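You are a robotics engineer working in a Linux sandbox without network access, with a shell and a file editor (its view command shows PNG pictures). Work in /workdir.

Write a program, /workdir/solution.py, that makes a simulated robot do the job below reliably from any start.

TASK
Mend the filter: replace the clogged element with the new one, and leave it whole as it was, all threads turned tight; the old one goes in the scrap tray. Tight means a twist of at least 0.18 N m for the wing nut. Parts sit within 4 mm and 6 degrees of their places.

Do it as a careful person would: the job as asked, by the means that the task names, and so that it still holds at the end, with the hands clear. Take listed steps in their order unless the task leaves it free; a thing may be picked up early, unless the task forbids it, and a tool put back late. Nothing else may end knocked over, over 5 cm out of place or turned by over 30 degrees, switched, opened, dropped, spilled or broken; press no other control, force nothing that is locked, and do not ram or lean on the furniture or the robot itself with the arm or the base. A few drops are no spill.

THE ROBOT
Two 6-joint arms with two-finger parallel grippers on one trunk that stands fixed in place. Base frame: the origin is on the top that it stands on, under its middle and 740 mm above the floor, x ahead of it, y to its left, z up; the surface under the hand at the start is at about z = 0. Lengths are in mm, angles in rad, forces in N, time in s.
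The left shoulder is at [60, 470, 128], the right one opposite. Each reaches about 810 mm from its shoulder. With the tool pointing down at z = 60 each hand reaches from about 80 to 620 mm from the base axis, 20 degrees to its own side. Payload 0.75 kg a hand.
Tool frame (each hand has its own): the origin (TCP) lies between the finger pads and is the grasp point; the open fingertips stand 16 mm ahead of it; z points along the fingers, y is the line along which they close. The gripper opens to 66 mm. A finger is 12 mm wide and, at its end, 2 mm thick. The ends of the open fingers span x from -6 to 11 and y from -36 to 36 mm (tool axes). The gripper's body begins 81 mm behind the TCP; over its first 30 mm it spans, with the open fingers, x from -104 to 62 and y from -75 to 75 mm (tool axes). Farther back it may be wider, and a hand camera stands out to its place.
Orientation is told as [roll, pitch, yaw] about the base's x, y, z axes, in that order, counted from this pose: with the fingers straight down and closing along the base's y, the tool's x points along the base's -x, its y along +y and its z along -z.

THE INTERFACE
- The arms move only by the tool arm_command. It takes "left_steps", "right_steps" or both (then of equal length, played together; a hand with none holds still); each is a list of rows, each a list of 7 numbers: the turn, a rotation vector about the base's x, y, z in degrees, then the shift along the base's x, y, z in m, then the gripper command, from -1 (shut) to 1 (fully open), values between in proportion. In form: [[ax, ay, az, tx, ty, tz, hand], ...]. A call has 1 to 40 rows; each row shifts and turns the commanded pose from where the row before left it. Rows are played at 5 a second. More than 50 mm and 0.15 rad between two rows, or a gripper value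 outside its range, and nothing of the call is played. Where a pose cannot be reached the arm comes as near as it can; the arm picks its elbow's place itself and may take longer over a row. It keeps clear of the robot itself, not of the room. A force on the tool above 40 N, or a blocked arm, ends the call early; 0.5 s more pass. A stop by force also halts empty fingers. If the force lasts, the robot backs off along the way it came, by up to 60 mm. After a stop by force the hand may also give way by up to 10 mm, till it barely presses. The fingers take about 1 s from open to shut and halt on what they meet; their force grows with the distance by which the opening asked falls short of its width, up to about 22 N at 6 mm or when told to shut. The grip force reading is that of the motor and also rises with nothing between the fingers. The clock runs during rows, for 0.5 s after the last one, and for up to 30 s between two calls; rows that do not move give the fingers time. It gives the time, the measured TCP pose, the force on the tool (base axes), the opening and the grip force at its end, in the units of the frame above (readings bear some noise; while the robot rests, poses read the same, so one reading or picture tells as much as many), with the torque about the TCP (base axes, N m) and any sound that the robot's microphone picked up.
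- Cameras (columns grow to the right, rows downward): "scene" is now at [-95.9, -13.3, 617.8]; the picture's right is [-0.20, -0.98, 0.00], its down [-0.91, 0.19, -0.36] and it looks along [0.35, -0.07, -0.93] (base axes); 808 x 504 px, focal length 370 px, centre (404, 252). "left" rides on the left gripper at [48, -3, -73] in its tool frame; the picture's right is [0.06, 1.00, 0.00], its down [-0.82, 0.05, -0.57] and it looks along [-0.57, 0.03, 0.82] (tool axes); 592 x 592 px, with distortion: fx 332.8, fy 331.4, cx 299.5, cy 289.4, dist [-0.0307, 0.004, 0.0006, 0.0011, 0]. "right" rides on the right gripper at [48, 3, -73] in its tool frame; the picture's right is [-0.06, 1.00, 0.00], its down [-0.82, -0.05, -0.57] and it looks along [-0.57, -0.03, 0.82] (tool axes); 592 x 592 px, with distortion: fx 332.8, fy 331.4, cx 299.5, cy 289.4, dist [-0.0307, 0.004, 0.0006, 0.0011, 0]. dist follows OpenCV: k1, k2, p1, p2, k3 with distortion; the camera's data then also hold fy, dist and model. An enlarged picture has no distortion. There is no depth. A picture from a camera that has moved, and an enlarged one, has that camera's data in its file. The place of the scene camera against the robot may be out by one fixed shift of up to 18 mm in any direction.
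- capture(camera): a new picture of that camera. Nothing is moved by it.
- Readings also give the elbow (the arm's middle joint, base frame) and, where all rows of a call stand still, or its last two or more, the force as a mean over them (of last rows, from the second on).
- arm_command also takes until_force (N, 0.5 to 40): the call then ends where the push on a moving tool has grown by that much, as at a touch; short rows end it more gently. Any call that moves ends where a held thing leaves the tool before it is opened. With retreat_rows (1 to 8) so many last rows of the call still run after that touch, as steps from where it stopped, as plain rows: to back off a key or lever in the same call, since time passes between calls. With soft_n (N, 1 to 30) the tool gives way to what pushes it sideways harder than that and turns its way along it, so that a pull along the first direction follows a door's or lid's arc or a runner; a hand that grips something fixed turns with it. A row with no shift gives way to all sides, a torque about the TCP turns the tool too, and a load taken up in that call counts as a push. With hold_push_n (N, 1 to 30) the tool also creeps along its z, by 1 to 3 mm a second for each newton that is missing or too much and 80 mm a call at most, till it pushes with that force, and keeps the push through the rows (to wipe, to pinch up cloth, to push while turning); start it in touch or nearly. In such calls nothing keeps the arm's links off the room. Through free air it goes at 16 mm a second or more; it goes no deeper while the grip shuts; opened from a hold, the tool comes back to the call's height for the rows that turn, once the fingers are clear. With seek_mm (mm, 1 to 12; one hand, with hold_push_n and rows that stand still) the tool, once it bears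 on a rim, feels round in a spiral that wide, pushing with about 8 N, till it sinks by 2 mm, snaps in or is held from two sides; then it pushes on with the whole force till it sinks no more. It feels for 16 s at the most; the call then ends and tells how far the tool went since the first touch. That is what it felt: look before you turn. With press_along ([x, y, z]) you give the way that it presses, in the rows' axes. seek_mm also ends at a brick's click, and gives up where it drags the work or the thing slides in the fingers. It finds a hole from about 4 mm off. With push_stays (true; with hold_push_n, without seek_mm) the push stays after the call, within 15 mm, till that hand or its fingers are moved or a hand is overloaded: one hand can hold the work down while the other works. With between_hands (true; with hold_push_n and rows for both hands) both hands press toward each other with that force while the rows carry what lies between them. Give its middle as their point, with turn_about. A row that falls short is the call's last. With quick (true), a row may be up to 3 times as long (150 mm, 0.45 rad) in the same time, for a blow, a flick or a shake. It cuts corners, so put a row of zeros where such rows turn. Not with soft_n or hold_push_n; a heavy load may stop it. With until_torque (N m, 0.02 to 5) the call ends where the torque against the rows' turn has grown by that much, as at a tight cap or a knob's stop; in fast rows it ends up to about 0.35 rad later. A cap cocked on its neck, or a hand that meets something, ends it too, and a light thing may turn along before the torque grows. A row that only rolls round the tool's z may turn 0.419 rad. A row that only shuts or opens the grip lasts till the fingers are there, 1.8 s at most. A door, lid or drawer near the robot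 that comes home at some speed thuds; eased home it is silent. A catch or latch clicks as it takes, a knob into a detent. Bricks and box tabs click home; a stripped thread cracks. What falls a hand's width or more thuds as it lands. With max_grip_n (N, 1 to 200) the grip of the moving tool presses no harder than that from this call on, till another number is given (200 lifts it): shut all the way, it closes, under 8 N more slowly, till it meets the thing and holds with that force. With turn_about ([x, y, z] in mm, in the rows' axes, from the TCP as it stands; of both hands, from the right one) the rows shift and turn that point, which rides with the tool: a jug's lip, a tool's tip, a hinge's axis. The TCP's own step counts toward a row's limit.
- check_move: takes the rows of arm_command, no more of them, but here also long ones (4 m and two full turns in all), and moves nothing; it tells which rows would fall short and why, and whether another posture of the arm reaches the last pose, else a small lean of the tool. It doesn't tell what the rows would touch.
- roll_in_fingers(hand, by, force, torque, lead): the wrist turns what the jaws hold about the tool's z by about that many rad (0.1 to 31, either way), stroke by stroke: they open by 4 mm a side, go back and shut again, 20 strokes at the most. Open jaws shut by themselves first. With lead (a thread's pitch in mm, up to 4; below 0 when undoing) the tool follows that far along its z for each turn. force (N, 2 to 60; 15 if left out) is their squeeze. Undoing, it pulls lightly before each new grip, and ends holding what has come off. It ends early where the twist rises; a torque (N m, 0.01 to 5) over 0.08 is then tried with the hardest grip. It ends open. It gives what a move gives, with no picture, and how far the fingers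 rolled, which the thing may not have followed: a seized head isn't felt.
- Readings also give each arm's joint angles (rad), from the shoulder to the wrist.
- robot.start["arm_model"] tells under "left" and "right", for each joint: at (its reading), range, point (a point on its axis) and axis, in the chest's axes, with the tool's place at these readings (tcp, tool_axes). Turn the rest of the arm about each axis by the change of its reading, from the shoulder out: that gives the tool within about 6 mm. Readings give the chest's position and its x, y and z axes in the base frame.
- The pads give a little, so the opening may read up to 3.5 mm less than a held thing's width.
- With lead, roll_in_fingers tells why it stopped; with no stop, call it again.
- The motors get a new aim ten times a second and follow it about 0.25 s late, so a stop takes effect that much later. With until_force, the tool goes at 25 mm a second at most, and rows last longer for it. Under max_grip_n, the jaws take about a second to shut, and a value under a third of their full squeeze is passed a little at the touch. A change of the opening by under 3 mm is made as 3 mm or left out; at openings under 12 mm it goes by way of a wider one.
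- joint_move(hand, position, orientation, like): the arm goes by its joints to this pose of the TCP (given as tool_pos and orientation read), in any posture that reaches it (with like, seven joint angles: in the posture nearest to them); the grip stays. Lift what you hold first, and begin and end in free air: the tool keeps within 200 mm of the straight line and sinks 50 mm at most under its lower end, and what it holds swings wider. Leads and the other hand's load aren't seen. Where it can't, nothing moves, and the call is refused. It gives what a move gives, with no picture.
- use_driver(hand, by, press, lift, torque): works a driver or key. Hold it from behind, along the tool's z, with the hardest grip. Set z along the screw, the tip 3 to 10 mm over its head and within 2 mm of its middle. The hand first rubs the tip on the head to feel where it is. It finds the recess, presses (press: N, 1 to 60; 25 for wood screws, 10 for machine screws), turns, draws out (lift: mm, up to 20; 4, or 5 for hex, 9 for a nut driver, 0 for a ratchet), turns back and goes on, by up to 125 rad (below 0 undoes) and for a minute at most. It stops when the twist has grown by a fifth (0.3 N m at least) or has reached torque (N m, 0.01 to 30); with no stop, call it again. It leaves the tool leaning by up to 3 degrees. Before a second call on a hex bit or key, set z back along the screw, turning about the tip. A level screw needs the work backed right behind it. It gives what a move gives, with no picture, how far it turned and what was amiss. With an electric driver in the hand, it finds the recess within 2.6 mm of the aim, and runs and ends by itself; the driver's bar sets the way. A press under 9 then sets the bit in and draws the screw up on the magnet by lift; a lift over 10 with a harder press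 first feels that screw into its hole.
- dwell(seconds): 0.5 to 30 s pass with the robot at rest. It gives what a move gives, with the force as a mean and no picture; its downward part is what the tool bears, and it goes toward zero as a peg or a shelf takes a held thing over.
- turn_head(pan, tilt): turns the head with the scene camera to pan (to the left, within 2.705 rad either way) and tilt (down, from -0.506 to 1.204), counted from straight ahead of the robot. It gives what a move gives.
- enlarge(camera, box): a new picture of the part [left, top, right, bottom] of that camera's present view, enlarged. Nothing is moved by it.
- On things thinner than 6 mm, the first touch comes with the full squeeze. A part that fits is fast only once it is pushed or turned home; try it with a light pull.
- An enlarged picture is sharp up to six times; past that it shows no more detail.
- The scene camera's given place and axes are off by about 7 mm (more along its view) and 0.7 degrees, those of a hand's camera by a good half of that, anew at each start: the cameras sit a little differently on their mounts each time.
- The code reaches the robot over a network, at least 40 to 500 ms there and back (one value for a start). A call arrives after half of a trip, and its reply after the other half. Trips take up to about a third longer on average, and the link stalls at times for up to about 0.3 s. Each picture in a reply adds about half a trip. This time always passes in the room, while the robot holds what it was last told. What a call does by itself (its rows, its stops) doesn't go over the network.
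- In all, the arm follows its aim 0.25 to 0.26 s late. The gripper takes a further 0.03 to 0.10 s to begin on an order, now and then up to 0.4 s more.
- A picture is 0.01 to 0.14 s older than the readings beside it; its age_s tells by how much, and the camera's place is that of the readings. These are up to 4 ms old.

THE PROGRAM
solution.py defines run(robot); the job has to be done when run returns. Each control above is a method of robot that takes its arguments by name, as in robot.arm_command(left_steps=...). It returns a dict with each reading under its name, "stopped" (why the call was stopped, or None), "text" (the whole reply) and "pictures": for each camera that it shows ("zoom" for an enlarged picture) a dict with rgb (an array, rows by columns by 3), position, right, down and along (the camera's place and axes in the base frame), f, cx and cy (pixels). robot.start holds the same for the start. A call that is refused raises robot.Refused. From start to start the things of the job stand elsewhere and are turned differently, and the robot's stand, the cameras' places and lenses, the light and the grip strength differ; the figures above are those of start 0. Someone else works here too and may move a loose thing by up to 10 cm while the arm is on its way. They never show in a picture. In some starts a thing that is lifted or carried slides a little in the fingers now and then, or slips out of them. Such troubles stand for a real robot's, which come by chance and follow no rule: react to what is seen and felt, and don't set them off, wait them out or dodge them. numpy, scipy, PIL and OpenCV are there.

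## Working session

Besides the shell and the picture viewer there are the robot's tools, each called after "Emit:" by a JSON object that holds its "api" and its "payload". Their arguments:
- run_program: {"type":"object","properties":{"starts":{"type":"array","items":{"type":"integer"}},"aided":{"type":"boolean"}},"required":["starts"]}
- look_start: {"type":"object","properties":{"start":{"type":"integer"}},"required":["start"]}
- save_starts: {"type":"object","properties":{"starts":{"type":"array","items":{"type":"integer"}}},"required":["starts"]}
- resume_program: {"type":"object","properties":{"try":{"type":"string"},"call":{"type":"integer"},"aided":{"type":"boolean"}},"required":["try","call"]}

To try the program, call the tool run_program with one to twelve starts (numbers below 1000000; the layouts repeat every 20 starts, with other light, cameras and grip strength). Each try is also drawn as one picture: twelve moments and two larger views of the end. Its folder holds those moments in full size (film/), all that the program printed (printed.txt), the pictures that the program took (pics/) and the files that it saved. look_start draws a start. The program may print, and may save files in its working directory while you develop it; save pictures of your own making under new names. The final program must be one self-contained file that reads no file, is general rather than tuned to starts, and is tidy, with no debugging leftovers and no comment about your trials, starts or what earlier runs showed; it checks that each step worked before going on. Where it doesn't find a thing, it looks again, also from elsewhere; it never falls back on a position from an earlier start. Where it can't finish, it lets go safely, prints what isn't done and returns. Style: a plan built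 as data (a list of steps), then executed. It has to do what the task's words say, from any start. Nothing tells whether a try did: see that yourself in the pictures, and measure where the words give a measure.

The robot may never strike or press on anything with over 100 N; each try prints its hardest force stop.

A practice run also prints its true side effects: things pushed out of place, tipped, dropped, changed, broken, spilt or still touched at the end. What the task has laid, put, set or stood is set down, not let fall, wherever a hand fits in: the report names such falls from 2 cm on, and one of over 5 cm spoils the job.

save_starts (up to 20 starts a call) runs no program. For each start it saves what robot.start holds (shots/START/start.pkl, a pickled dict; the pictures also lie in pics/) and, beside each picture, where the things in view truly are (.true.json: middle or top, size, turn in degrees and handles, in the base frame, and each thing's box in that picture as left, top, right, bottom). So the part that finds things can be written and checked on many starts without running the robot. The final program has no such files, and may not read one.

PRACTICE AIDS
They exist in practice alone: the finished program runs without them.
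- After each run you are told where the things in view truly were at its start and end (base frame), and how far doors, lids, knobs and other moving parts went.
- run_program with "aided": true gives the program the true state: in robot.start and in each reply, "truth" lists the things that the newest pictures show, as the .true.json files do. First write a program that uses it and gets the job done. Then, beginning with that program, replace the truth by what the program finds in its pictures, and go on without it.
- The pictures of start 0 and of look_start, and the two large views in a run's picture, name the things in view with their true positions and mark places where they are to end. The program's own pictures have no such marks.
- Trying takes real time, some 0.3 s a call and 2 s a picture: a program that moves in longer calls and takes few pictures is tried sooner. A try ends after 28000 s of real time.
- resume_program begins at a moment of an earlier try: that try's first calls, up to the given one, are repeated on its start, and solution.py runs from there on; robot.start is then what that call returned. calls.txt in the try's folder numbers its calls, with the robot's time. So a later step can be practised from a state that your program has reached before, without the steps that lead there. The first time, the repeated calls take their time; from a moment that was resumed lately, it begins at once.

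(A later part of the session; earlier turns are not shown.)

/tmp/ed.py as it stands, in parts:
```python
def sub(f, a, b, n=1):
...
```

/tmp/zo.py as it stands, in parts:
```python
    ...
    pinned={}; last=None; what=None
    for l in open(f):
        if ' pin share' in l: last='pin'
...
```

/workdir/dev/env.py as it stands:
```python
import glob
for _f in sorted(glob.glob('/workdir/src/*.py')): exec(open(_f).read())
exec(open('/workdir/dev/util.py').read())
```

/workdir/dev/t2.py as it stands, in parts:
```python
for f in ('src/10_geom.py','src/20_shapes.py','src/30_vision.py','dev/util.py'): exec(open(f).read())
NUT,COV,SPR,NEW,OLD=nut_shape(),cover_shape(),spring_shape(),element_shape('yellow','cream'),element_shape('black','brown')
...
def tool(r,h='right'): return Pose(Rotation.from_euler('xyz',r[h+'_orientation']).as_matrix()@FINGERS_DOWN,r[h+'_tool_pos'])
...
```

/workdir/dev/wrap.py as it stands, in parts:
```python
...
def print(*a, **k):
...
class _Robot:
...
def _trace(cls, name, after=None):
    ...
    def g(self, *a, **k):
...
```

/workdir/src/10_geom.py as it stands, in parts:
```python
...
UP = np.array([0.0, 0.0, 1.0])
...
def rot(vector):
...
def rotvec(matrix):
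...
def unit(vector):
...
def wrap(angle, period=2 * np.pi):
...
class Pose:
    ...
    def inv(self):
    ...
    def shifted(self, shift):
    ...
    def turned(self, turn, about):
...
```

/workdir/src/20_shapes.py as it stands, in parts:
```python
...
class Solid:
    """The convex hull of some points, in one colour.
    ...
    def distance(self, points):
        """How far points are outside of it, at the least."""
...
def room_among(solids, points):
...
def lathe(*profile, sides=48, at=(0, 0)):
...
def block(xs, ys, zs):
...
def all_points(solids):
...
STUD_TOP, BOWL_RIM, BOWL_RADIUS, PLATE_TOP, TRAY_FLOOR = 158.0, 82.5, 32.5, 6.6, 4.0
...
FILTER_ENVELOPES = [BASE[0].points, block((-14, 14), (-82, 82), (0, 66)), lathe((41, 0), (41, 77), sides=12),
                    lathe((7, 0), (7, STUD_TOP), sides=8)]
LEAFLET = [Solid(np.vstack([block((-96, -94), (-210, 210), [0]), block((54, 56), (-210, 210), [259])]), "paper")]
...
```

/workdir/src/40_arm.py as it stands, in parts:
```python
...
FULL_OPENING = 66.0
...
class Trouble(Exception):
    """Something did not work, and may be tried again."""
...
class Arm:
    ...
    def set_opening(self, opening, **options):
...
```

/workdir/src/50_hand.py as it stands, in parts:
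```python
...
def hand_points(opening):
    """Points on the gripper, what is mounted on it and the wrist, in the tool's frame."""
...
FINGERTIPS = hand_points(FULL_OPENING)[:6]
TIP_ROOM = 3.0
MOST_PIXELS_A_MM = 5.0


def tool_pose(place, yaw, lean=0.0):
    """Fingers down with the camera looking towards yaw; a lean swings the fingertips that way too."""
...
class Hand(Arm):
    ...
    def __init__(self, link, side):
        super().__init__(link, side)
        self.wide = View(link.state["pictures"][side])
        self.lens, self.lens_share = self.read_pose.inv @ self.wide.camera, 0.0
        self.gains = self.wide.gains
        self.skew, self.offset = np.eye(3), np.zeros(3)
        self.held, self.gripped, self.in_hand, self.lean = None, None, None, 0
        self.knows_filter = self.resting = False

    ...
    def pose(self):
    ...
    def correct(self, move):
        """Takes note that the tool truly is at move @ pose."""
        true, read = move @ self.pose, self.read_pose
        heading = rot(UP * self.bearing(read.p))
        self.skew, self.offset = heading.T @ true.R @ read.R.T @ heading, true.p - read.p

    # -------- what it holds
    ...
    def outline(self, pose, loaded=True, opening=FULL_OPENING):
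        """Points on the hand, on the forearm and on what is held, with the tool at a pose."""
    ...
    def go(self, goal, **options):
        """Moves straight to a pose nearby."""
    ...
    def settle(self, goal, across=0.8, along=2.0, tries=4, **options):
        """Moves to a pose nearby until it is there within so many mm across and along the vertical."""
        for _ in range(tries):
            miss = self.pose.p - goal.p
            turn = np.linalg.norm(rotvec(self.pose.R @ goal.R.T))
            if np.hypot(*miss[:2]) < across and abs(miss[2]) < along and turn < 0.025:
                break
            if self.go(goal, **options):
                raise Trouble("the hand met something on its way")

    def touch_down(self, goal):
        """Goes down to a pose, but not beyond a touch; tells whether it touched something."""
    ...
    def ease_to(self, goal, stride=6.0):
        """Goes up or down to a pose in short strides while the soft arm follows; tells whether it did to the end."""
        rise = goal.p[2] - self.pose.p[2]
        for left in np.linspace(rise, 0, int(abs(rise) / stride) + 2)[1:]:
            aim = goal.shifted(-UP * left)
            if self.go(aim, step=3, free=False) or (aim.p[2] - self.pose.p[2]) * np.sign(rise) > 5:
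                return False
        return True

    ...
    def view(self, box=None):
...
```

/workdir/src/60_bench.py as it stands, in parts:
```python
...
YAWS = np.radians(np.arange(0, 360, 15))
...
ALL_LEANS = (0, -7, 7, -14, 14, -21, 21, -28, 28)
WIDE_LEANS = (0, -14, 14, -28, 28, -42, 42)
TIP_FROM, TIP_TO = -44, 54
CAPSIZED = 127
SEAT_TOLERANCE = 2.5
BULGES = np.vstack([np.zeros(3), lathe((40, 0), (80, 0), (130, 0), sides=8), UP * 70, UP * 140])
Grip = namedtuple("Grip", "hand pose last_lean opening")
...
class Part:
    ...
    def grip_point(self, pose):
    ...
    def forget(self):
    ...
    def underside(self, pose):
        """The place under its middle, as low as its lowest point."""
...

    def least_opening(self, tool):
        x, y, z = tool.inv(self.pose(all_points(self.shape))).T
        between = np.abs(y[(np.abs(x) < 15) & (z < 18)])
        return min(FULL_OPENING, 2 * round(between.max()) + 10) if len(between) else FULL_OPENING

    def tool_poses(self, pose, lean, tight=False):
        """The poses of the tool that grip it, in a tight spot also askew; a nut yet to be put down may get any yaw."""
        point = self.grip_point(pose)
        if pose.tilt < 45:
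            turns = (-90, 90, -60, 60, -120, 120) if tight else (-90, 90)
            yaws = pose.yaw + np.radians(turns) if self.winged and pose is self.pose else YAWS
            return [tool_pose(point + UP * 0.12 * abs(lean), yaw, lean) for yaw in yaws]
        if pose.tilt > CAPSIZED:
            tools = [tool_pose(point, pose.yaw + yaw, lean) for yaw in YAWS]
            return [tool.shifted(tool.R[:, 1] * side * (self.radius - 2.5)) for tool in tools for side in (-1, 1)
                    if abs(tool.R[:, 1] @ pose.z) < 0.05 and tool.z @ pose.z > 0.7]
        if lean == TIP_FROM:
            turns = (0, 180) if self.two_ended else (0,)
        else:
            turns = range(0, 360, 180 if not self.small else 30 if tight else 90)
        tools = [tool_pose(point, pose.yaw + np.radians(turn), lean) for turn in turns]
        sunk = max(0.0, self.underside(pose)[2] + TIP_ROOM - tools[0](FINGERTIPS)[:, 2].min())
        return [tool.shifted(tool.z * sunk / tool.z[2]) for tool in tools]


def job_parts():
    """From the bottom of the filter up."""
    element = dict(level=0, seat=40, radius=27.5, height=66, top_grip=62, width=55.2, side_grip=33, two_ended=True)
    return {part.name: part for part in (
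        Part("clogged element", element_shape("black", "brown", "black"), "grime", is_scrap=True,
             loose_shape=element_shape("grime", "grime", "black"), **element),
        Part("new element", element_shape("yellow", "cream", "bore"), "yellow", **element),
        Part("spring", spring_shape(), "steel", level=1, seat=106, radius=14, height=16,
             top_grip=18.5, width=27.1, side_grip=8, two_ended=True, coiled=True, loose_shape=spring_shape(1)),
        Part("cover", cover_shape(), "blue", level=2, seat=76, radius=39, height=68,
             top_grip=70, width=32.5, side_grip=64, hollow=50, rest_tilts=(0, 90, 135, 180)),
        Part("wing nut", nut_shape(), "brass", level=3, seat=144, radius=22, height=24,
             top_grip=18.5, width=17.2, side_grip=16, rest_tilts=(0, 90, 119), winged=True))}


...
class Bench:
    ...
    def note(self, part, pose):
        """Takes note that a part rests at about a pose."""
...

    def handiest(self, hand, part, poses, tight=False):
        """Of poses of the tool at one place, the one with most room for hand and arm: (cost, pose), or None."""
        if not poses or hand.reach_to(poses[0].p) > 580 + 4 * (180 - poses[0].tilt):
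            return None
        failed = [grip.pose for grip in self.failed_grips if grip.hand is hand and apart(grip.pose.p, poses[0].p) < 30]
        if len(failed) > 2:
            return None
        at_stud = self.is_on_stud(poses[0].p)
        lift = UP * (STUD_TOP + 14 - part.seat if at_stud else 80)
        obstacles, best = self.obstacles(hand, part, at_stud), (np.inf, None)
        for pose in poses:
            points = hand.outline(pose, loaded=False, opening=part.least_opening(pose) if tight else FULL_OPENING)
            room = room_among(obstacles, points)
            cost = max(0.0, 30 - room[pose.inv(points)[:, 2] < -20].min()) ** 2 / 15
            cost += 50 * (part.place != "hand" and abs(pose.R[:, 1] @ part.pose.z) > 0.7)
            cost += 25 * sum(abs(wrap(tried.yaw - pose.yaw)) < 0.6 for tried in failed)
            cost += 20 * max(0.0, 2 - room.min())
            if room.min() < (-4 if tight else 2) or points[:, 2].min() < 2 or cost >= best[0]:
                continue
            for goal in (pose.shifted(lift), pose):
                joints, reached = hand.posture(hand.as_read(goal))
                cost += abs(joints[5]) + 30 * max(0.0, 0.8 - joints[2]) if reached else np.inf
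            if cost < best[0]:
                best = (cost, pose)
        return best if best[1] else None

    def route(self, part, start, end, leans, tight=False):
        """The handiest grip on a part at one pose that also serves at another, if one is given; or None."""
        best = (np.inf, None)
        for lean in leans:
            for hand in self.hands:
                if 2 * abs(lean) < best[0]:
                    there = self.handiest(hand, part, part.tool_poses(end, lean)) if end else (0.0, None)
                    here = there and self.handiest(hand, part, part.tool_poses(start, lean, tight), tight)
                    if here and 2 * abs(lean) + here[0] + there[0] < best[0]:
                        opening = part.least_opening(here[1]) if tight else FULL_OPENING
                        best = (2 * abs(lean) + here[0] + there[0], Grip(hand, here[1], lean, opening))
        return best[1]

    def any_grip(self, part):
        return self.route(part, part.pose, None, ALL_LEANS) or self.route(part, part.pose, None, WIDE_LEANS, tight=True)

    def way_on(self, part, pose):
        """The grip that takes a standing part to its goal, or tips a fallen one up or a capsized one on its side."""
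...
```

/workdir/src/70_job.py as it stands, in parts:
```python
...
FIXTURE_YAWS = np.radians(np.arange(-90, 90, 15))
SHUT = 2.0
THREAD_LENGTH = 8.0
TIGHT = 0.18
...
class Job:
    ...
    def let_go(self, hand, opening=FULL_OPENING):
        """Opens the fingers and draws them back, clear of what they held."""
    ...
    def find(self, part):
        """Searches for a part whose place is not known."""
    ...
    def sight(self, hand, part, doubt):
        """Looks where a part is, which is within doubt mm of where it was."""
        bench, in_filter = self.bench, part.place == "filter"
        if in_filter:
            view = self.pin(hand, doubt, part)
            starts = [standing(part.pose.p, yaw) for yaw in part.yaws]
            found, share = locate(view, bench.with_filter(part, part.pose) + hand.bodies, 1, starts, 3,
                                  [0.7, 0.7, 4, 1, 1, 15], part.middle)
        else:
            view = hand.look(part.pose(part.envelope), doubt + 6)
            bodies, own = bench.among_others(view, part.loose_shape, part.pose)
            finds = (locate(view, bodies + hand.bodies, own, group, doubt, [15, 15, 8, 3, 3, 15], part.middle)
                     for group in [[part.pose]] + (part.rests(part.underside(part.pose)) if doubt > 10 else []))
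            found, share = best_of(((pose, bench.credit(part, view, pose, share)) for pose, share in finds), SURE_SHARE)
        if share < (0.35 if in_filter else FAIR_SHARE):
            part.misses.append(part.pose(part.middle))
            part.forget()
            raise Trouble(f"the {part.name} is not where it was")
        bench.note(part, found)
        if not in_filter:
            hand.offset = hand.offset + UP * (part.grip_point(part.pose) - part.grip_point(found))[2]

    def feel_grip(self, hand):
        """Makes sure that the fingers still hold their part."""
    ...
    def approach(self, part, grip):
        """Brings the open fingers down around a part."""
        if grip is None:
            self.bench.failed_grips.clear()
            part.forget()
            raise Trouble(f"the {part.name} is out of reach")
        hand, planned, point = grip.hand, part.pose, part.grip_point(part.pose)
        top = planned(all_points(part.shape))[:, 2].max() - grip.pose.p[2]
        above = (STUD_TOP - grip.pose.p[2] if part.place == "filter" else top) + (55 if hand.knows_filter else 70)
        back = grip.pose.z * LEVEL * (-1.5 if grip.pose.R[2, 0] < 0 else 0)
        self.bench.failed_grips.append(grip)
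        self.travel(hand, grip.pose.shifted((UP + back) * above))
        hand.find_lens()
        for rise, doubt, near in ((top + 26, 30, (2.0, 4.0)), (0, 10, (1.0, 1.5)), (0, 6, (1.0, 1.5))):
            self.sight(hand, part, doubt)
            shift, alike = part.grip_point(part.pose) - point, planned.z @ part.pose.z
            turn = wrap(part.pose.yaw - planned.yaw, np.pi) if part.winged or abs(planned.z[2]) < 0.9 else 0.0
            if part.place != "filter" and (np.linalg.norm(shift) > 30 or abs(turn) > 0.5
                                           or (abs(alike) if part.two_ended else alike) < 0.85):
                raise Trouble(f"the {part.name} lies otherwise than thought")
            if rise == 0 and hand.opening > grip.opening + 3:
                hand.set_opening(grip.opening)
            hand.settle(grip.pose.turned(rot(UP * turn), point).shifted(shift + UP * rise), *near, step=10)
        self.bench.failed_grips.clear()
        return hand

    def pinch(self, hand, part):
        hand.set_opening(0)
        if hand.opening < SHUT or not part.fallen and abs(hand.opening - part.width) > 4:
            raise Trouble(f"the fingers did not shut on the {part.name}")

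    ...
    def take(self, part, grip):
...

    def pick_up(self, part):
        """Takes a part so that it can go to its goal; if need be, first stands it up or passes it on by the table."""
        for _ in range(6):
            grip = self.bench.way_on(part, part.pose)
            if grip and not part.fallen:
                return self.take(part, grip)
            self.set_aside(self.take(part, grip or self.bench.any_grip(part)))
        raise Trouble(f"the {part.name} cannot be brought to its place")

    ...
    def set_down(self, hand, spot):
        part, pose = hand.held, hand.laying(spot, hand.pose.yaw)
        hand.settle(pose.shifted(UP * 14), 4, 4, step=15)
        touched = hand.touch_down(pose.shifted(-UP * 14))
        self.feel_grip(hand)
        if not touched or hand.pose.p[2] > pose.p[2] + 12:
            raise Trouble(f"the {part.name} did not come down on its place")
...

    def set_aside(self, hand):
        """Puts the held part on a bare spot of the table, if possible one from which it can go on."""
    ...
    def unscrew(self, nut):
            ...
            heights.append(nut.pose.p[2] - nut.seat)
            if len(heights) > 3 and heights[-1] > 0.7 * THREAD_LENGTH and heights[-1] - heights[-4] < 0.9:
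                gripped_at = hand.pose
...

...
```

View /tmp/m.png

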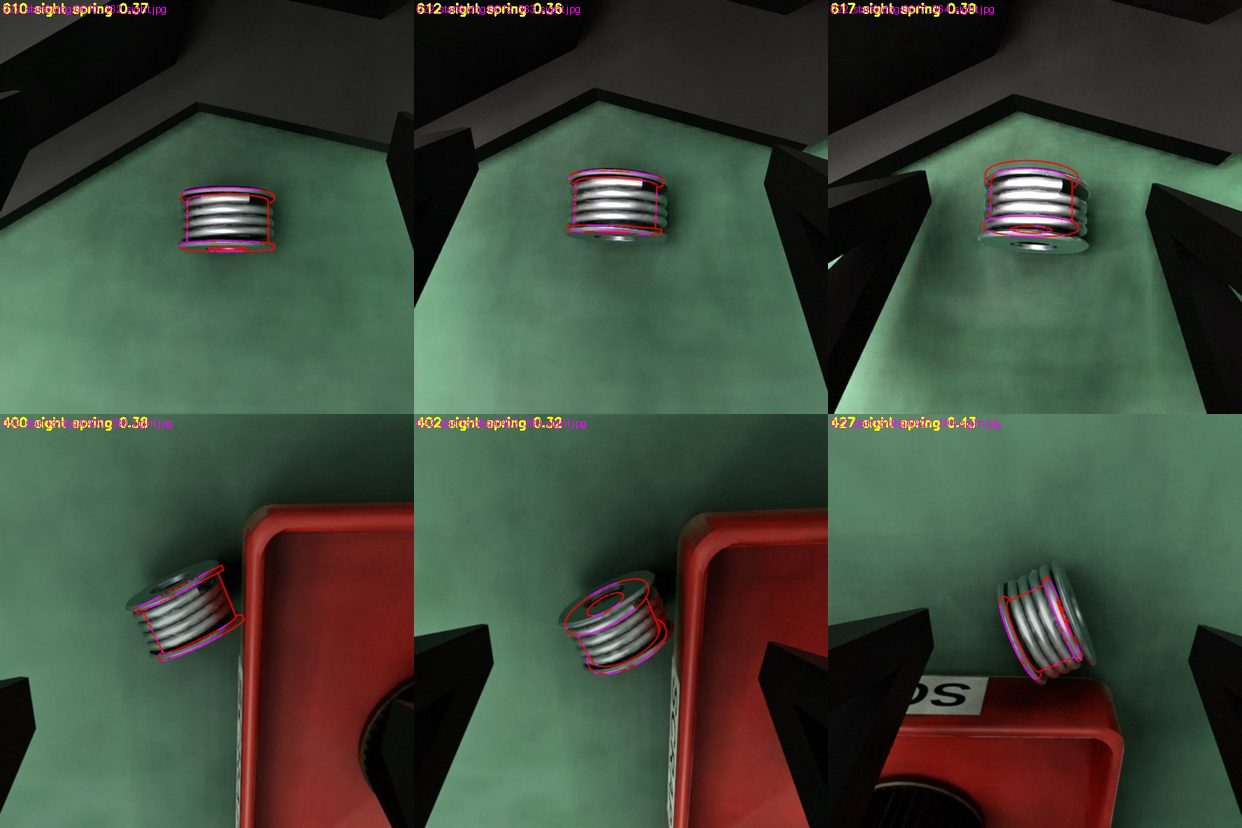

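```bash
cd /workdir && sed -i 's/    for l in open(f):/    for l in open(f):\n        l=re.sub(" +"," ",l)/' /tmp/zo.py && python3 /tmp/zo.py; cat dev/wrap.py | head -150
```

```text
('clogged element', 'fallen') 7 [4.4 4.4 4.5 5.  7.9 8.9 9.2]
('clogged element', 'up') 12 [-0.7 -0.6 -0.2  0.8  1.8  2.   2. ]
('cover', 'fallen') 6 [-6.8 -6.7 -6.4 -5.2 -3.4 -3.3 -3.3]
('cover', 'up') 91 [-24.4 -24.  -23.   -0.7   1.1   1.7   2.1]
('new element', 'fallen') 3 [-1.5 -1.5 -1.4 -1.1 -0.7 -0.6 -0.6]
('new element', 'up') 122 [-1.3 -1.1 -0.9  0.4  1.9  2.8  3.3]
('spring', 'fallen') 16 [ 7.   7.   8.2 13.4 27.1 34.  36.3]
('spring', 'up') 98 [-4.9 -4.5 -2.6  2.   3.3  4.   4.4]
('wing nut', 'fallen') 37 [-16.4 -14.5  -4.8  -0.7   4.4   8.5   9.1]
('wing nut', 'up') 83 [-4.  -3.  -1.3  0.4  2.3  2.8  3.2]


# ================= DEV WRAPPER
import pickle as _pk, sys as _sys, os as _os, time as _time, traceback as _tb, copy as _copy
np.set_printoptions(precision=1, suppress=True, linewidth=200)
exec(open('/workdir/dev/util.py').read())
np.set_printoptions(precision=1, suppress=True, linewidth=200)
import builtins as _bi
_TF = []
def print(*a, **k):
    if not _TF: _TF.append(open('trace.txt', 'w'))
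    _bi.print(*a, file=_TF[0], flush=True)
    t = str(a[0]) if a else ''
    if t.startswith(('END', 'Not done', 'Traceback', '!', 'Done')) or (t.startswith('  ') and not t.startswith('    ')): _bi.print(f'[{_D.n}]', *a)
class _D: n = 0; log = []; job = None; k = 0; fits = []; t = 0; truth = {}
class _Robot:
    def __init__(s, r): s.r = r; s.start = r.start; s.Refused = r.Refused
    def __getattr__(s, name):
        def f(**k):
            _D.n += 1
            r = getattr(s.r, name)(**k)
            _D.t = r.get('t', _D.t)
            rec = {a: b for a, b in r.items() if a != 'pictures'}
            rec.update(n=_D.n, name=name, args=k); _D.log.append(rec)
            for t in r.get('truth') or []:
                if 'centre' in t: _D.truth[t['name']] = (_D.n, t)
            if r.get('stopped') or 'seek_mm' in k or 'out of reach' in r.get('text', ''):
                h = 'left' if 'left_steps' in k or k.get('hand') == 'left' else 'right'
                print(f'    [{_D.n}] STOP', r.get('stopped'), '|', [l for l in r['text'].split('\n') if not l.startswith(('t:', 'left', 'right', 'chest', 'head', 'stopped'))], r.get(h + '_tool_pos'), r.get(h + '_contact_force'), r.get(h + '_moment'))
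            return r
        return f
_locate = locate
_TN = {'wing nut': 'wing nut', 'cover': 'filter cover', 'spring': 'hold-down spring', 'new element': 'new element', 'clogged element': 'clogged element'}
def _truth(name):
    n, t = _D.truth.get(_TN.get(name, name), (None, None))
    return '' if t is None else f"TRUE[{n}] {t['centre'][:2]} z{t['foot_top_z']} yaw{t['yaw']} tilt{t['tilt']}"
def locate(view, bodies, own, starts, doubt, slack, pivot):
    t0 = _time.time()
    pose, share = _locate(view, bodies, own, starts, doubt, slack, pivot)
    fr = _sys._getframe(1)
    while fr.f_code.co_name in ('<genexpr>', 'best_of'): fr = fr.f_back
    who = fr.f_code.co_name; part = fr.f_locals.get('part') or (fr.f_locals['self'].held if who == 'see_load' else None)
    part = part or next((p for p in _D.job.bench.parts.values() if p.loose_shape is bodies[own][0]), None)
    name = part.name if part is not None and who != 'pin' else ''
    d = pose(pivot) - starts[0](pivot)
    print(f'    [{_D.n}] {_D.t:.0f}s {who} {name} share {share:.2f} moved {d} at {pose.p} tilt {np.degrees(pose.z[:2]) if pose.tilt < 30 or pose.tilt > 150 else round(pose.tilt)} yaw {np.degrees(pose.yaw):.0f}', _truth(name), f'({_time.time()-t0:.1f}s)')
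    B = list(bodies); B[own] = (B[own][0], pose); _D.k += 1
    _os.makedirs('dbg', exist_ok=True)
    im = overlay(view, B, [own]); cv2.putText(im, f'{_D.n} {who} {name} {share:.2f}', (3, 18), 0, 0.6, (255, 255, 0), 2)
    cv2.imwrite(f'dbg/{_D.n:04d}_{_D.k:03d}_{who}.jpg', im[..., ::-1], [1, 88])
    _D.fits.append(dict(n=_D.n, who=who, name=name, cam=(view.camera.R, view.camera.p), gains=view.gains, own=own, doubt=doubt, slack=slack, pivot=pivot,
        starts=[(s.R, s.p) for s in starts], pose=(pose.R, pose.p), share=share,
        bodies=[([(s.points.astype(np.float32), s.colour, s.weight, s.facing) for s in S], (P.R, P.p)) for S, P in bodies]))
    return pose, share
def _trace(cls, name, after=None):
    f = getattr(cls, name)
    def g(self, *a, **k):
        r = f(self, *a, **k)
        if after: after(self, a, k, r)
        return r
    setattr(cls, name, g)
def _show(h, what):
    print(f'    [{_D.n}] {_D.t:.0f}s {what} {h.side[0]} at {h.pose.p} yaw {np.degrees(h.pose.yaw):.0f} J6 {h.joints[5]:.2f} o {h.opening} F {h.reading("contact_force")} M {h.reading("moment").tolist()}',
          f'load {h.load.p} {np.degrees(h.load.z[:2])}' if h.held else '', 'off', h.offset, 'sag', (h.sag * 1000).round().astype(int))
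_trace(Hand, 'settle', lambda s, a, k, r: _show(s, f'settle miss {s.pose.p - a[0].p}'))
_trace(Hand, 'touch_down', lambda s, a, k, r: _show(s, f'touch_down {r}'))
_trace(Hand, 'ease_to', lambda s, a, k, r: _show(s, f'ease_to {r} miss {s.pose.p - a[0].p}'))
_trace(Hand, 'set_opening', lambda s, a, k, r: _show(s, f'opening'))
_trace(Job, 'cross', lambda s, a, k, r: _show(a[0], f'cross miss {a[0].pose.p - a[1].p}'))
_trace(Hand, 'roll', lambda s, a, k, r: _show(s, f'roll {a[0]:.1f} {r}'))
_trace(Hand, 'turn_on', lambda s, a, k, r: print(f'    [{_D.n}] turn_on J6 {s.joints[5]:.3f} M {s.twist} o {s.opening}'))
_trace(Job, 'twist_home', lambda s, a, k, r: print(f'! twist_home {r} M {a[0].twist} friction {a[1]:.2f}'))
_trace(Bench, 'route', lambda s, a, k, r: a[1] is a[0].pose and print('    route', a[0].name, a[1].p, f'tilt {a[1].tilt:.0f} yaw {np.degrees(a[1].yaw):.0f}', a[2] and a[2].p, r and (r.hand.side, r.last_lean, round(np.degrees(r.pose.yaw)))))
_trace(Bench, 'landing', lambda s, a, k, r: print('    landing', k, r and (r[0], a[0].lean, round(np.degrees(r[1].yaw)))))
_init = Job.__init__
def _i(self, robot): _init(self, robot); _D.job = self
Job.__init__ = _i
_carry = carry_out
def _snap(job):
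    H = [{k: v for k, v in h.__dict__.items() if k in ('lens', 'lens_share', 'gains', 'skew', 'offset', 'in_hand', 'gripped', 'lean', 'knows_filter', 'resting', 'sag', 'command', 'command_known', 'grip')} for h in job.hands]
    enc = lambda v: ('POSE', v.R, v.p) if isinstance(v, Pose) else v
    return dict(hands=[{k: _copy.deepcopy(enc(v)) for k, v in h.items()} for h in H], held=[h.held and h.held.name for h in job.hands],
        bench={k: _copy.deepcopy(enc(v)) for k, v in job.bench.__dict__.items() if k in ('filter', 'tray', 'leaflet', 'head', 'scene_shift', 'gains', 'bad_spots')},
        parts={n: {k: _copy.deepcopy(enc(v)) for k, v in p.__dict__.items() if k in ('place', 'pose')} for n, p in job.bench.parts.items()},
        state={k: v for k, v in job.link.state.items() if k != 'pictures'})
_D.snaps = {}
def carry_out(job, action, names, **kw):
    k = [i for i, s in enumerate(PLAN) if s[1] is action and s[2] == names][0]
    print(f'=== STEP {k} at call {_D.n}, t={_D.t}'); _D.snaps[k] = (_D.n, _snap(job))
    return _carry(job, action, names, **kw)
def restore(robot, run_name, step):
    """A job in the state that an earlier run had before a step."""
    S = _pk.load(open(f'/workdir/runs/{run_name}/snaps.pkl', 'rb')); n, s = S['snaps'][step]; _D.n = n
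    start = dict(s['state']); start['pictures'] = S['pictures']; start.update({k: v for k, v in robot.start.items() if k != 'pictures'})
    robot.start = start
    job = Job(robot); dec = lambda v: Pose(v[1], v[2]) if isinstance(v, tuple) and len(v) == 3 and isinstance(v[0], str) else v
    for h, d, held in zip(job.hands, s['hands'], s['held']):
        h.__dict__.update({k: dec(v) for k, v in d.items()}); h.held = held and job.bench.parts[held]
    job.bench.__dict__.update({k: dec(v) for k, v in s['bench'].items()})
    for n, d in s['parts'].items(): job.bench.parts[n].__dict__.update({k: dec(v) for k, v in d.items()})
    for p in job.bench.parts.values():
        if p.pose is None: p.place = None
    if S['overview']:
        v = View.__new__(View); v.__dict__.update(S['overview']); v.rgb = v.rgb.astype(np.float32); v.camera = Pose(*v.camera); job.bench.overview = v
    return job
_run = run
def run(robot):
    r = _Robot(robot); t0 = _time.time(); c0 = _time.process_time()
    try: (dev_run if 'dev_run' in globals() else _run)(r)
    except Exception: print(_tb.format_exc())
    finally:
        print(f'END calls {_D.n} sim {_D.t} real {_time.time()-t0:.0f} cpu {_time.process_time()-c0:.0f}')
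        _pk.dump(_D.log, open('log.pkl', 'wb')); _pk.dump(_D.fits, open('fits.pkl', 'wb'))
        ov = _D.job and _D.job.bench.overview
        _D.job and _D.snaps.setdefault('end', (_D.n, _snap(_D.job)))
        _pk.dump(dict(snaps=_D.snaps, pictures=r.start.get('pictures'), overview=ov and {**ov.__dict__, 'rgb': ov.rgb.astype(np.float16), 'camera': (ov.camera.R, ov.camera.p)}), open('snaps.pkl', 'wb'))
```

```bash
cd /workdir && cat /tmp/ed.py; cat > /tmp/sm.py <<'E'
import re,glob,numpy as np,collections
R=[];O=collections.defaultdict(list)
for f in sorted(glob.glob('/workdir/runs/01[789]_start*/trace.txt')):
    run=f.split('/')[-2]
    for l in open(f):
        l=re.sub(' +',' ',l)
        m=re.search(r'\[(\d+)\].*settle miss \[(.*?)\]',l)
        if m: R.append((np.linalg.norm([float(x) for x in m.group(2).split()]),run,m.group(1),m.group(2)))
        m=re.search(r's opening .* o ([\d.]+) F',l)
        if m and float(m.group(1))<60: O[round(float(m.group(1)))].append(run)
R.sort(reverse=True); print(len(R)); [print(r) for r in R[:14]]
print({k:len(v) for k,v in sorted(O.items())})
E
python3 /tmp/sm.py; cat /tmp/p1.py; cat dev/plan.py | head -60
```

```text
def sub(f, a, b, n=1):
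    p='/workdir/src/'+f; s=open(p).read()
    assert s.count(a)==n, (f, s.count(a), a)
    open(p,'w').write(s.replace(a,b))
1373
(np.float64(5.94894948709434), '017_start6', '207', '-0.3 0.7 -5.9')
(np.float64(5.692099788303083), '017_start14', '251', '-1. -0.2 5.6')
(np.float64(4.382921400162226), '017_start8', '83', ' 1.2 -1.6 3.9')
(np.float64(4.328972164382672), '017_start14', '246', '-1.2 0.7 -4.1')
(np.float64(4.240283009422838), '019_start0', '222', '0.5 0.3 4.2')
(np.float64(4.0853396431631), '019_start1', '282', ' 0.7 -1.8 -3.6')
(np.float64(3.9471508711981103), '019_start0', '354', '0.1 0.6 3.9')
(np.float64(3.8131351929875237), '017_start8', '192', '-0.7 0.6 -3.7')
(np.float64(3.733630940518894), '019_start0', '147', '-0.3 -1.9 3.2')
(np.float64(3.6304269721342695), '017_start10', '127', '0.2 1.5 3.3')
(np.float64(3.518522417151836), '019_start0', '419', ' 1. -0.7 -3.3')
(np.float64(3.5071355833500366), '017_start12', '293', ' 0.2 -0.1 3.5')
(np.float64(3.491418050019218), '017_start19', '16', ' 0.9 -0.7 -3.3')
(np.float64(3.4669871646719432), '017_start10', '286', '0.3 1.3 3.2')
{0: 7, 4: 1, 16: 155, 17: 428, 27: 13, 28: 26, 31: 1, 32: 11, 33: 7, 34: 19, 54: 8, 55: 28}
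import sys; sys.argv.append('x')
exec(open('/workdir/dev/plan.py').read())
rng=np.random.default_rng(0); bad=0; N=0
for k in (0,2,4,6,7,10,13,14):
  for rep in range(12):
    t0=time.time(); job=mock(k); b=job.bench; out=[]
    name=["wing nut","spring","cover","new element","cover","cover"][rep%6]
    for n in {'wing nut':(),'cover':('wing nut',),'spring':('wing nut','cover'),'new element':('wing nut','cover','spring')}[name]:
        p=b.parts[n]; aside(job,p,b.route(p,p.pose,None,ALL_LEANS),[])
    b.note(b.parts['clogged element'],b.goal_of(b.parts['clogged element']))
    if name!='new element': b.note(b.parts['new element'],b.seat_of(b.parts['new element']))
    p=b.parts[name]; p.forget()
    while True:
        a=rng.uniform(0,7); place=b.filter.p+rng.uniform(60,220)*np.array([np.cos(a),np.sin(a),0])
        if min(o.distance(place[None]+UP*10)[0] for o in b.obstacles(job.hands[0],p))>p.radius*0.8 and apart(place,0)>80: break
    b.note(p,p.resting(place,rng.uniform(0,7),rng.choice(p.rest_tilts))); d=f'{name} at {(place-b.filter.p)[:2].round()} {p.place} yaw {np.degrees(p.pose.yaw):.0f} tilt {p.pose.tilt:.0f}'
    ok=pick(job,p,out); bad+=not ok; N+=1
    print(k,d,' '.join(out),f'{time.time()-t0:.1f}s')
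print(bad,N)
exec(open('/workdir/dev/env.py').read())
import time
class R:
    Refused=Exception
    def __init__(s,k): s.start=pickle.load(open(f'/workdir/shots/{k}/start.pkl','rb'))
S0=pickle.load(open('/workdir/runs/017_start5/snaps.pkl','rb'))
def mock(k):
    job=Job(R(k)); b=job.bench
    T={}
    for f in glob.glob(f'/workdir/shots/{k}/pics/*.true.json'):
        for t in json.load(open(f))['things']: T[t['name']]=t
    c=T['filter cover']; b.filter=standing(np.r_[c['centre'][:2],0],np.radians(c['yaw']+90))
    t=T.get('scrap tray',{'top':[c['centre'][0],c['centre'][1]+270],'yaw':-90}); b.tray=standing(np.r_[t.get('top',t.get('centre'))[:2],0],np.radians(t['yaw']+90))
    l=T['diesel filter leaflet']; b.leaflet=standing(np.r_[l['centre'][:2],0],np.radians(l['yaw']+90))
    for n in ("clogged element","spring","cover","wing nut"): b.note(b.parts[n],b.seat_of(b.parts[n]))
    b.note(b.parts['new element'],standing(np.r_[T['new element']['centre'][:2],0]))
    v=View.__new__(View); v.__dict__.update(S0['overview']); v.camera=Pose(*v.camera); v.rgb=np.ones(v.rgb.shape,np.float32)*TABLE_GREEN.astype(np.float32); b.overview=v
    return job
def aside(job,part,grip,out):
    b=job.bench; h=grip.hand
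    h.hold(part,grip.pose,grip.last_lean)
    L=b.landing(h,True); tag=''
    if L is None: L=b.landing(h,False); tag='!'
    if L is None: out.append('NOLANDING'); h.held=None; return False
    b.note(part,L[1]@h.in_hand); h.held=None
    out.append(f'{h.side[0]}{grip.last_lean:.0f}c{b.handiest(h,part,[L[1]])[0]:.0f}>{tag}({L[0][0]:.0f},{L[0][1]:.0f})t{part.pose.tilt:.0f}'); return True
def pick(job,part,out):
    b=job.bench
    for _ in range(5):
        g=b.way_on(part,part.pose)
        if g and not part.fallen: out.append(f'{g.hand.side[0]}{g.last_lean}'); return True
        g=g or b.any_grip(part)
        if not g: out.append('NOGRIP'); return False
        if not aside(job,part,g,out): return False
    out.append('LOOP'); return False
if __name__=='__main__' and len(sys.argv)==1:
  for k in range(20):
    t0=time.time(); job=mock(k); b=job.bench; out=[]
    for n in ('wing nut','cover','spring'):
        p=b.parts[n]; g=b.route(p,p.pose,None,ALL_LEANS); out.append('|'+n[:3]); aside(job,p,g,out)
    for n in ('clogged element','new element','spring','cover','wing nut'):
        p=b.parts[n]; out.append('|'+n[:3]); pick(job,p,out); b.note(p,b.goal_of(p))
    print(k,b.filter.p[:2],' '.join(out),f'{time.time()-t0:.1f}s')
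```

```bash
cd /workdir && rm -rf /tmp/src_bak5 && cp -r src /tmp/src_bak5 && cat > /tmp/e1.py <<'E'
exec(open('/tmp/ed.py').read())
sub('20_shapes.py','lathe((7, 0), (7, STUD_TOP), sides=8)]','lathe((15, 0), (15, STUD_TOP), sides=8)]')

# ---- hand
sub('50_hand.py','''TIP_ROOM = 3.0
''','''TIP_ROOM = 3.0
HEIGHT_DOUBT = 5.0
''')
sub('50_hand.py','''        self.skew, self.offset = np.eye(3), np.zeros(3)
''','''        self.skew, self.offset, self.trim = np.eye(3), np.zeros(3), 0.0
''')
sub('50_hand.py','''        self.skew, self.offset = heading.T @ true.R @ read.R.T @ heading, true.p - read.p
''','''        self.skew, self.offset, self.trim = heading.T @ true.R @ read.R.T @ heading, true.p - read.p, 0.0

    def trim_height(self, by):
        """Takes note that the tool is higher than thought, as far as that can be. Returns what is left over."""
        taken = np.clip(self.trim + by, -HEIGHT_DOUBT, HEIGHT_DOUBT) - self.trim
        self.offset, self.trim = self.offset + UP * taken, self.trim + taken
        return by - taken
''')
sub('50_hand.py','''        for _ in range(tries):
            miss = self.pose.p - goal.p
            turn = np.linalg.norm(rotvec(self.pose.R @ goal.R.T))
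            if np.hypot(*miss[:2]) < across and abs(miss[2]) < along and turn < 0.025:
                break
            if self.go(goal, **options):
                raise Trouble("the hand met something on its way")
''','''        sag = self.sag
        for attempt in range(tries):
            miss = self.pose.p - goal.p
            turn = np.linalg.norm(rotvec(self.pose.R @ goal.R.T))
            if np.hypot(*miss[:2]) < across and abs(miss[2]) < along and turn < 0.025:
                break
            if self.go(goal, **options) or attempt > 0 and np.linalg.norm(self.pose.p - goal.p) > 10:
                self.sag = sag
                raise Trouble("the hand met something on its way")
''')
sub('50_hand.py','''            aim = goal.shifted(-UP * left)
            if self.go(aim, step=3, free=False) or (aim.p[2] - self.pose.p[2]) * np.sign(rise) > 5:
                return False
''','''            aim, before = goal.shifted(-UP * left), self.pose.p[2]
            stopped = self.go(aim, step=stride / 2, free=False)
            lag, gain = (aim.p[2] - self.pose.p[2]) * np.sign(rise), (self.pose.p[2] - before) * np.sign(rise)
            if stopped or lag > max(stride - 1, 2 * gain):
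                return False
''')

# ---- bench
sub('60_bench.py','''WIDE_LEANS = (0, -14, 14, -28, 28, -42, 42)
''','''WIDE_LEANS = (0, -14, 14, -28, 28, -42, 42)
NUDGE, NUDGE_RUN_UP = 60.0, 15.0
''')
sub('60_bench.py','SEAT_TOLERANCE = 2.5','SEAT_TOLERANCE = 3.5')
sub('60_bench.py','''    def least_opening(self, tool):
        x, y, z = tool.inv(self.pose(all_points(self.shape))).T
        between = np.abs(y[(np.abs(x) < 15) & (z < 18)])
        return min(FULL_OPENING, 2 * round(between.max()) + 10) if len(between) else FULL_OPENING

    def tool_poses(self, pose, lean, tight=False):
        """The poses of the tool that grip it, in a tight spot also askew; a nut yet to be put down may get any yaw."""
        point = self.grip_point(pose)
        if pose.tilt < 45:
            turns = (-90, 90, -60, 60, -120, 120) if tight else (-90, 90)
            yaws = pose.yaw + np.radians(turns) if self.winged and pose is self.pose else YAWS
''','''    def opening_for(self, pose):
        return min(FULL_OPENING, 2 * self.radius + 16) if pose.tilt > 45 else FULL_OPENING

    def fills(self, opening):
        """Whether fingers that have shut to an opening hold it and nothing else."""
        return -4 < opening - self.width < 2.5 if not self.fallen or self.level == 0 else opening > SHUT

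    def tool_poses(self, pose, lean):
        """The poses of the tool that grip it; a nut yet to be put down may get any yaw."""
        point = self.grip_point(pose)
        if pose.tilt < 45:
            yaws = pose.yaw + np.radians([-90, 90]) if self.winged and pose is self.pose else YAWS
''')
sub('60_bench.py','range(0, 360, 180 if not self.small else 30 if tight else 90)','range(0, 360, 90 if self.small else 180)')
sub('60_bench.py','''        return [tool.shifted(tool.z * sunk / tool.z[2]) for tool in tools]
''','''        return [tool.shifted(tool.z * sunk / tool.z[2]) for tool in tools]

    def pushing_poses(self, yaw):
        """The poses of the tool from which the tips of shut fingers run up to push it towards yaw."""
        way, points, foot = rot(UP * yaw)[:, 0], self.pose(all_points(self.shape)), self.underside(self.pose)
        tip = foot + UP * 9 - way * (((foot - points) @ way).max() + NUDGE_RUN_UP)
        tools = [tool_pose(np.zeros(3), yaw + turn, lean) for turn in YAWS[::6] for lean in WIDE_LEANS]
        tools, body = [tool.shifted(tip - tool(FINGERTIPS).mean(axis=0)) for tool in tools], Solid(points)
        return [tool for tool in tools if body.distance(tool(hand_points(0))).min() > NUDGE_RUN_UP - 9]
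''')
sub('60_bench.py','''top_grip=18.5, width=27.1,''','''top_grip=18.5, width=27.6,''')
sub('60_bench.py','''top_grip=70, width=32.5,''','''top_grip=70, width=33.2,''')
sub('60_bench.py','def handiest(self, hand, part, poses, tight=False):','def handiest(self, hand, part, poses, opening=FULL_OPENING):')
sub('60_bench.py','''            points = hand.outline(pose, loaded=False, opening=part.least_opening(pose) if tight else FULL_OPENING)
            room = room_among(obstacles, points)
''','''            points = hand.outline(pose, loaded=False, opening=opening)
            if not at_stud:
                points = np.vstack([points, pose(block([2], np.linspace(-opening / 2, opening / 2, 13), [16]))])
            room = room_among(obstacles, points)
''')
sub('60_bench.py','''            cost += 20 * max(0.0, 2 - room.min())
            if room.min() < (-4 if tight else 2) or points''','''            if room.min() < 2 or points''')
sub('60_bench.py','''    def route(self, part, start, end, leans, tight=False):
        """The handiest grip on a part at one pose that also serves at another, if one is given; or None."""
        best = (np.inf, None)
''','''    def route(self, part, start, end, leans):
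        """The handiest grip on a part at one pose that also serves at another, if one is given; or None."""
        best, opening = (np.inf, None), part.opening_for(start)
''')
sub('60_bench.py','part.tool_poses(start, lean, tight), tight)','part.tool_poses(start, lean), opening)')
sub('60_bench.py','''                        opening = part.least_opening(here[1]) if tight else FULL_OPENING
''','')
sub('60_bench.py','''        return self.route(part, part.pose, None, ALL_LEANS) or self.route(part, part.pose, None, WIDE_LEANS, tight=True)
''','''        return self.route(part, part.pose, None, ALL_LEANS + WIDE_LEANS[-2:])

    def way_out(self, part):
        """Where shut fingers begin the push that gets a part out of a tight spot best, and the push; or twice None."""
        points, best = part.pose(all_points(part.shape)), (np.inf, None, None)
        for hand in self.hands:
            obstacles = self.obstacles(hand, part)
            for yaw in YAWS:
                shifts = np.outer(np.linspace(0, NUDGE + NUDGE_RUN_UP, 5), rot(UP * yaw)[:, 0])[:, None]
                rooms = room_among(obstacles, points + shifts).min(axis=1)
                cost = 4 * max(0.0, 70 - room_among(obstacles, part.pose(part.middle) + shifts[-1, 0]))
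                if rooms.min() > min(rooms[0], 0) - 2 and cost < best[0]:
                    start = self.handiest(hand, part, [pose for pose in part.pushing_poses(yaw) if room_among(
                        obstacles, hand.outline(pose, opening=0) + shifts).min() > 2], opening=0)
                    if start and cost + start[0] < best[0]:
                        best = (cost + start[0], Grip(hand, start[1], 0, 0), shifts[-1, 0])
        return best[1:]
''')
sub('60_bench.py','''TIP_FROM, TIP_TO = -44, 54
''','''TIP_FROM, TIP_TO = -44, 54
SHUT = 2.0
''')

# ---- job
sub('70_job.py','SHUT = 2.0\n','')
sub('70_job.py','''        if not in_filter:
            hand.offset = hand.offset + UP * (part.grip_point(part.pose) - part.grip_point(found))[2]
''','''        if not in_filter:
            rise, ray = (part.grip_point(part.pose) - part.grip_point(found))[2], part.grip_point(found) - view.camera.p
            bench.note(part, found.shifted(ray / ray[2] * (rise if part.fallen else hand.trim_height(rise))))
''')
sub('70_job.py','''        """Brings the open fingers down around a part."""''','''        """Brings the fingers down around a part, or behind it if they are to be shut."""''')
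sub('70_job.py','''        for rise, doubt, near in ((top + 26, 30, (2.0, 4.0)), (0, 10, (1.0, 1.5)), (0, 6, (1.0, 1.5))):
''','''        stages = [(top + 26, 30, (2.0, 4.0)), (0, 10, (1.0, 1.5)), (0, 6, (1.0, 1.5))]
        for rise, doubt, near in stages if grip.opening else stages[:2]:
''')
sub('70_job.py','''            if rise == 0 and hand.opening > grip.opening + 3:
                hand.set_opening(grip.opening)
            hand.settle(grip.pose.turned(rot(UP * turn), point).shifted(shift + UP * rise), *near, step=10)
''','''            goal = grip.pose.turned(rot(UP * turn), point).shifted(shift + UP * rise)
            if rise == 0 and hand.opening > grip.opening + 3:
                hand.set_opening(grip.opening)
            if rise == 0 and hand.pose.p[2] > goal.p[2] + 12 and not hand.ease_to(goal, stride=9):
                raise Trouble(f"the fingers do not get down beside the {part.name}")
            hand.settle(goal, *near, step=10)
''')
sub('70_job.py','''        if hand.opening < SHUT or not part.fallen and abs(hand.opening - part.width) > 4:
''','''        if not part.fills(hand.opening):
''')
sub('70_job.py','''    def pick_up(self, part):
        """Takes a part so that it can go to its goal; if need be, first stands it up or passes it on by the table."""
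        for _ in range(6):
            grip = self.bench.way_on(part, part.pose)
            if grip and not part.fallen:
                return self.take(part, grip)
            self.set_aside(self.take(part, grip or self.bench.any_grip(part)))
''','''    def nudge(self, part):
        """Pushes a part out of a tight spot, and looks where it has got to."""
        start, push = self.bench.way_out(part)
        hand = self.approach(part, start)
        part.forget()
        hand.go(hand.pose.shifted(push), step=5, free=False, until_force=20)
        self.let_go(hand, 0)
        self.find(part)

    def pick_up(self, part):
        """Takes a part so that it can go to its goal; if need be, first frees it, stands it up or passes it on."""
        for _ in range(8):
            grip = self.bench.way_on(part, part.pose)
            if grip and not part.fallen:
                return self.take(part, grip)
            grip = grip or self.bench.any_grip(part)
            if grip:
                self.set_aside(self.take(part, grip))
            else:
                self.nudge(part)
''')
sub('70_job.py','''        touched = hand.touch_down(pose.shifted(-UP * 14))
''','''        touched = any(hand.touch_down(pose.shifted(-UP * depth)) for depth in (14, 28, 42))
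''')
sub('70_job.py','heights[-1] > 0.7 * THREAD_LENGTH','heights[-1] > THREAD_LENGTH / 2')
E
python3 /tmp/e1.py && sed -i "s/'skew', 'offset', 'in_hand'/'skew', 'offset', 'trim', 'in_hand'/" dev/wrap.py && python3 - <<'E'
s=open('/workdir/dev/plan.py').read()
s=s.replace("""        if not g: out.append('NOGRIP'); return False
""","""        if not g:
            t0=time.time(); g,push=b.way_out(part)
            if not g: out.append('NOGRIP'); return False
            out.append(f'NUDGE{g.hand.side[0]}{push[:2].round()}({time.time()-t0:.1f}s)'); b.note(part,part.pose.shifted(unit(push)*NUDGE)); continue
""").replace("for _ in range(5):\n        g=b.way_on","for _ in range(8):\n        g=b.way_on")
open('/workdir/dev/plan.py','w').write(s)
s=open('/workdir/dev/wrap.py').read()
s=s.replace("_init = Job.__init__","_trace(Bench, 'way_out', lambda s, a, k, r: print('! way_out', a[0].name, a[0].pose(a[0].middle), r[0] and (r[0].hand.side, r[0].pose.p, round(180 - r[0].pose.tilt), round(np.degrees(r[0].pose.yaw))), r[1]))\n_init = Job.__init__")
open('/workdir/dev/wrap.py','w').write(s)
E
(python3 dev/plan.py > /tmp/plan.out 2>&1 &) ; timeout 560 python3 /tmp/p1.py > /tmp/p1.out 2>&1; cat /tmp/plan.out; grep -E "NUDGE|NOGRIP|LOOP|NOLAND|Error|line" /tmp/p1.out | cut -c1-220; tail -1 /tmp/p1.out
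```

```text
0 [ 150. -100.] |win r0c1>(0,-140)t0 |cov r0c0>(180,-280)t0 |spr r0c0>(-40,-240)t0 |clo l21 |new r0 |spr r0 |cov r0 |win r0 5.7s
1 [150.   0.] |win l0c5>(-20,120)t0 |cov r0c1>(-20,-140)t0 |spr r0c9>(220,-140)t0 |clo l0 |new r0 |spr r0 |cov r0 |win l0 1.7s
2 [250. 100.] |win l0c0>(100,100)t0 |cov l0c0>(80,220)t0 |spr l0c11>(240,240)t0 |clo l0 |new r0c0>(120,-20)t0 l0 |spr l0 |cov l0 |win l0 2.2s
3 [150.   0.] |win l0c5>(-20,120)t0 |cov r0c1>(-20,-140)t0 |spr r0c3>(240,-140)t0 |clo l0 |new r0 |spr r0 |cov r0 |win l0 1.8s
4 [250.   0.] |win l0c0>(100,80)t0 |cov r0c0>(220,-200)t0 |spr l0c11>(240,140)t0 |clo l0 |new r0 |spr l0 |cov r0 |win r0 1.9s
5 [250.   0.] |win l0c0>(100,80)t0 |cov r0c0>(200,-220)t0 |spr l0c11>(240,140)t0 |clo l0 |new r0 |spr l0 |cov r0 |win r0 1.9s
6 [250.  50.] |win l0c0>(100,80)t0 |cov l0c0>(60,200)t0 |spr l0c10>(180,180)t0 |clo l0 |new r14 |spr l0 |cov l0 |win l0 3.0s
7 [200.   0.] |win r0c0>(200,-180)t0 |cov r0c1>(40,-120)t0 |spr r0c9>(140,-140)t0 |clo l0 |new r0 |spr r0 |cov r0 |win r0 1.8s
8 [300. 100.] |win l0c1>(160,100)t0 |cov l0c0>(120,240)t0 |spr l0c12>(300,240)t0 |clo l0 |new l7 |spr l0 |cov l0 |win l0 1.6s
9 [250.   0.] |win r0c0>(100,-80)t0 |cov l0c0>(100,80)t0 |spr l0c11>(240,140)t0 |clo l0 |new r0 |spr l0 |cov l0 |win l0 2.0s
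10 [250. -50.] |win r0c0>(100,-80)t0 |cov r0c0>(140,-240)t0 |spr r0c7>(140,-140)t0 |clo l14 |new r0 |spr r0 |cov r0 |win r0 3.7s
11 [200.   0.] |win l0c1>(40,120)t0 |cov l0c0>(380,220)t0 |spr l0c11>(200,140)t0 |clo l0 |new r0 |spr l0 |cov l0 |win l0 1.8s
12 [200.   0.] |win r0c0>(200,-180)t0 |cov l0c1>(20,140)t0 |spr r0c5>(120,-140)t0 |clo l0 |new r0 |spr r0 |cov l0 |win r0 1.8s
13 [ 300. -100.] |win r0c0>(280,-280)t0 |cov r0c0>(140,-40)t0 |spr r0c3>(180,-280)t0 |clo l28 |new r0 |spr r0 |cov r0 |win r0 3.6s
14 [350. -50.] |win r0c0>(200,-100)t0 |cov r0c0>(400,-240)t0 |spr r0c2>(160,-200)t0 |clo l21 |new r0 |spr r0 |cov r0 |win r0 3.5s
15 [300. -50.] |win r0c0>(140,-80)t0 |cov r0c0>(140,-220)t0 |spr r0c2>(340,-260)t0 |clo l21 |new r0 |spr r0 |cov r0 |win r0 4.9s
16 [350. -50.] |win r0c0>(200,-60)t0 |cov r0c0>(340,-240)t0 |spr r0c8>(240,-120)t0 |clo l21 |new r0 |spr r0 |cov r0 |win r0 3.4s
17 [200.   0.] |win r0c3>(220,-160)t0 |cov r0c1>(-20,-140)t0 |spr r0c0>(140,-240)t0 |clo l0 |new r0 |spr r0 |cov r0 |win r0 1.8s
18 [250. -50.] |win r0c0>(100,-80)t0 |cov r0c0>(140,-240)t0 |spr r0c7>(140,-140)t0 |clo l14 |new r0 |spr r0 |cov r0 |win r0 3.6s
19 [200.   0.] |win l0c1>(40,120)t0 |cov l0c0>(380,200)t0 |spr l0c11>(200,140)t0 |clo l0 |new r0 |spr l0 |cov l0 |win l0 1.7s
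0 wing nut at [ -26. -100.] table yaw 16 tilt 0 NUDGEr[ 53. -53.](0.5s) r0 1.7s
0 wing nut at [-75.  33.] table yaw -71 tilt 119 NOGRIP 0.7s
2 wing nut at [109. 186.] table yaw -3 tilt 90 NUDGEl[53. 53.](0.4s) l0c51>(100,100)t90 l46c5>(100,200)t0 l0 1.1s
4 spring at [ 96. -25.] table yaw 57 tilt 90 NOGRIP 1.1s
6 cover at [-126.  -24.] table yaw 170 tilt 90 NUDGEl[-19. -72.](0.3s) l-7c2>(60,200)t90 l46c4>(-20,140)t0 l0 1.9s
6 new element at [137. 159.] table yaw -86 tilt 90 NUDGEl[ -0. -75.](0.2s) NUDGEl[ 0. 75.](0.3s) NUDGEl[ -0. -75.](0.2s) NUDGEl[ 0. 75.](0.3s) NUDGEl[ -0. -75.](0.2s) NUDGEl[ 0. 75.](0.3s) NUDGEl[ -0. -75.](0.2s) NUDGEl[
7 cover at [-90.  36.] table yaw -60 tilt 90 NUDGEl[-19. -72.](0.3s) r0c1>(40,-140)t90 r46c4>(60,-220)t0 r0 1.6s
10 wing nut at [87. 26.] table yaw 19 tilt 0 NOGRIP 1.1s
10 new element at [ 56. 171.] table yaw 35 tilt 90 NOGRIP 1.8s
5 96
```

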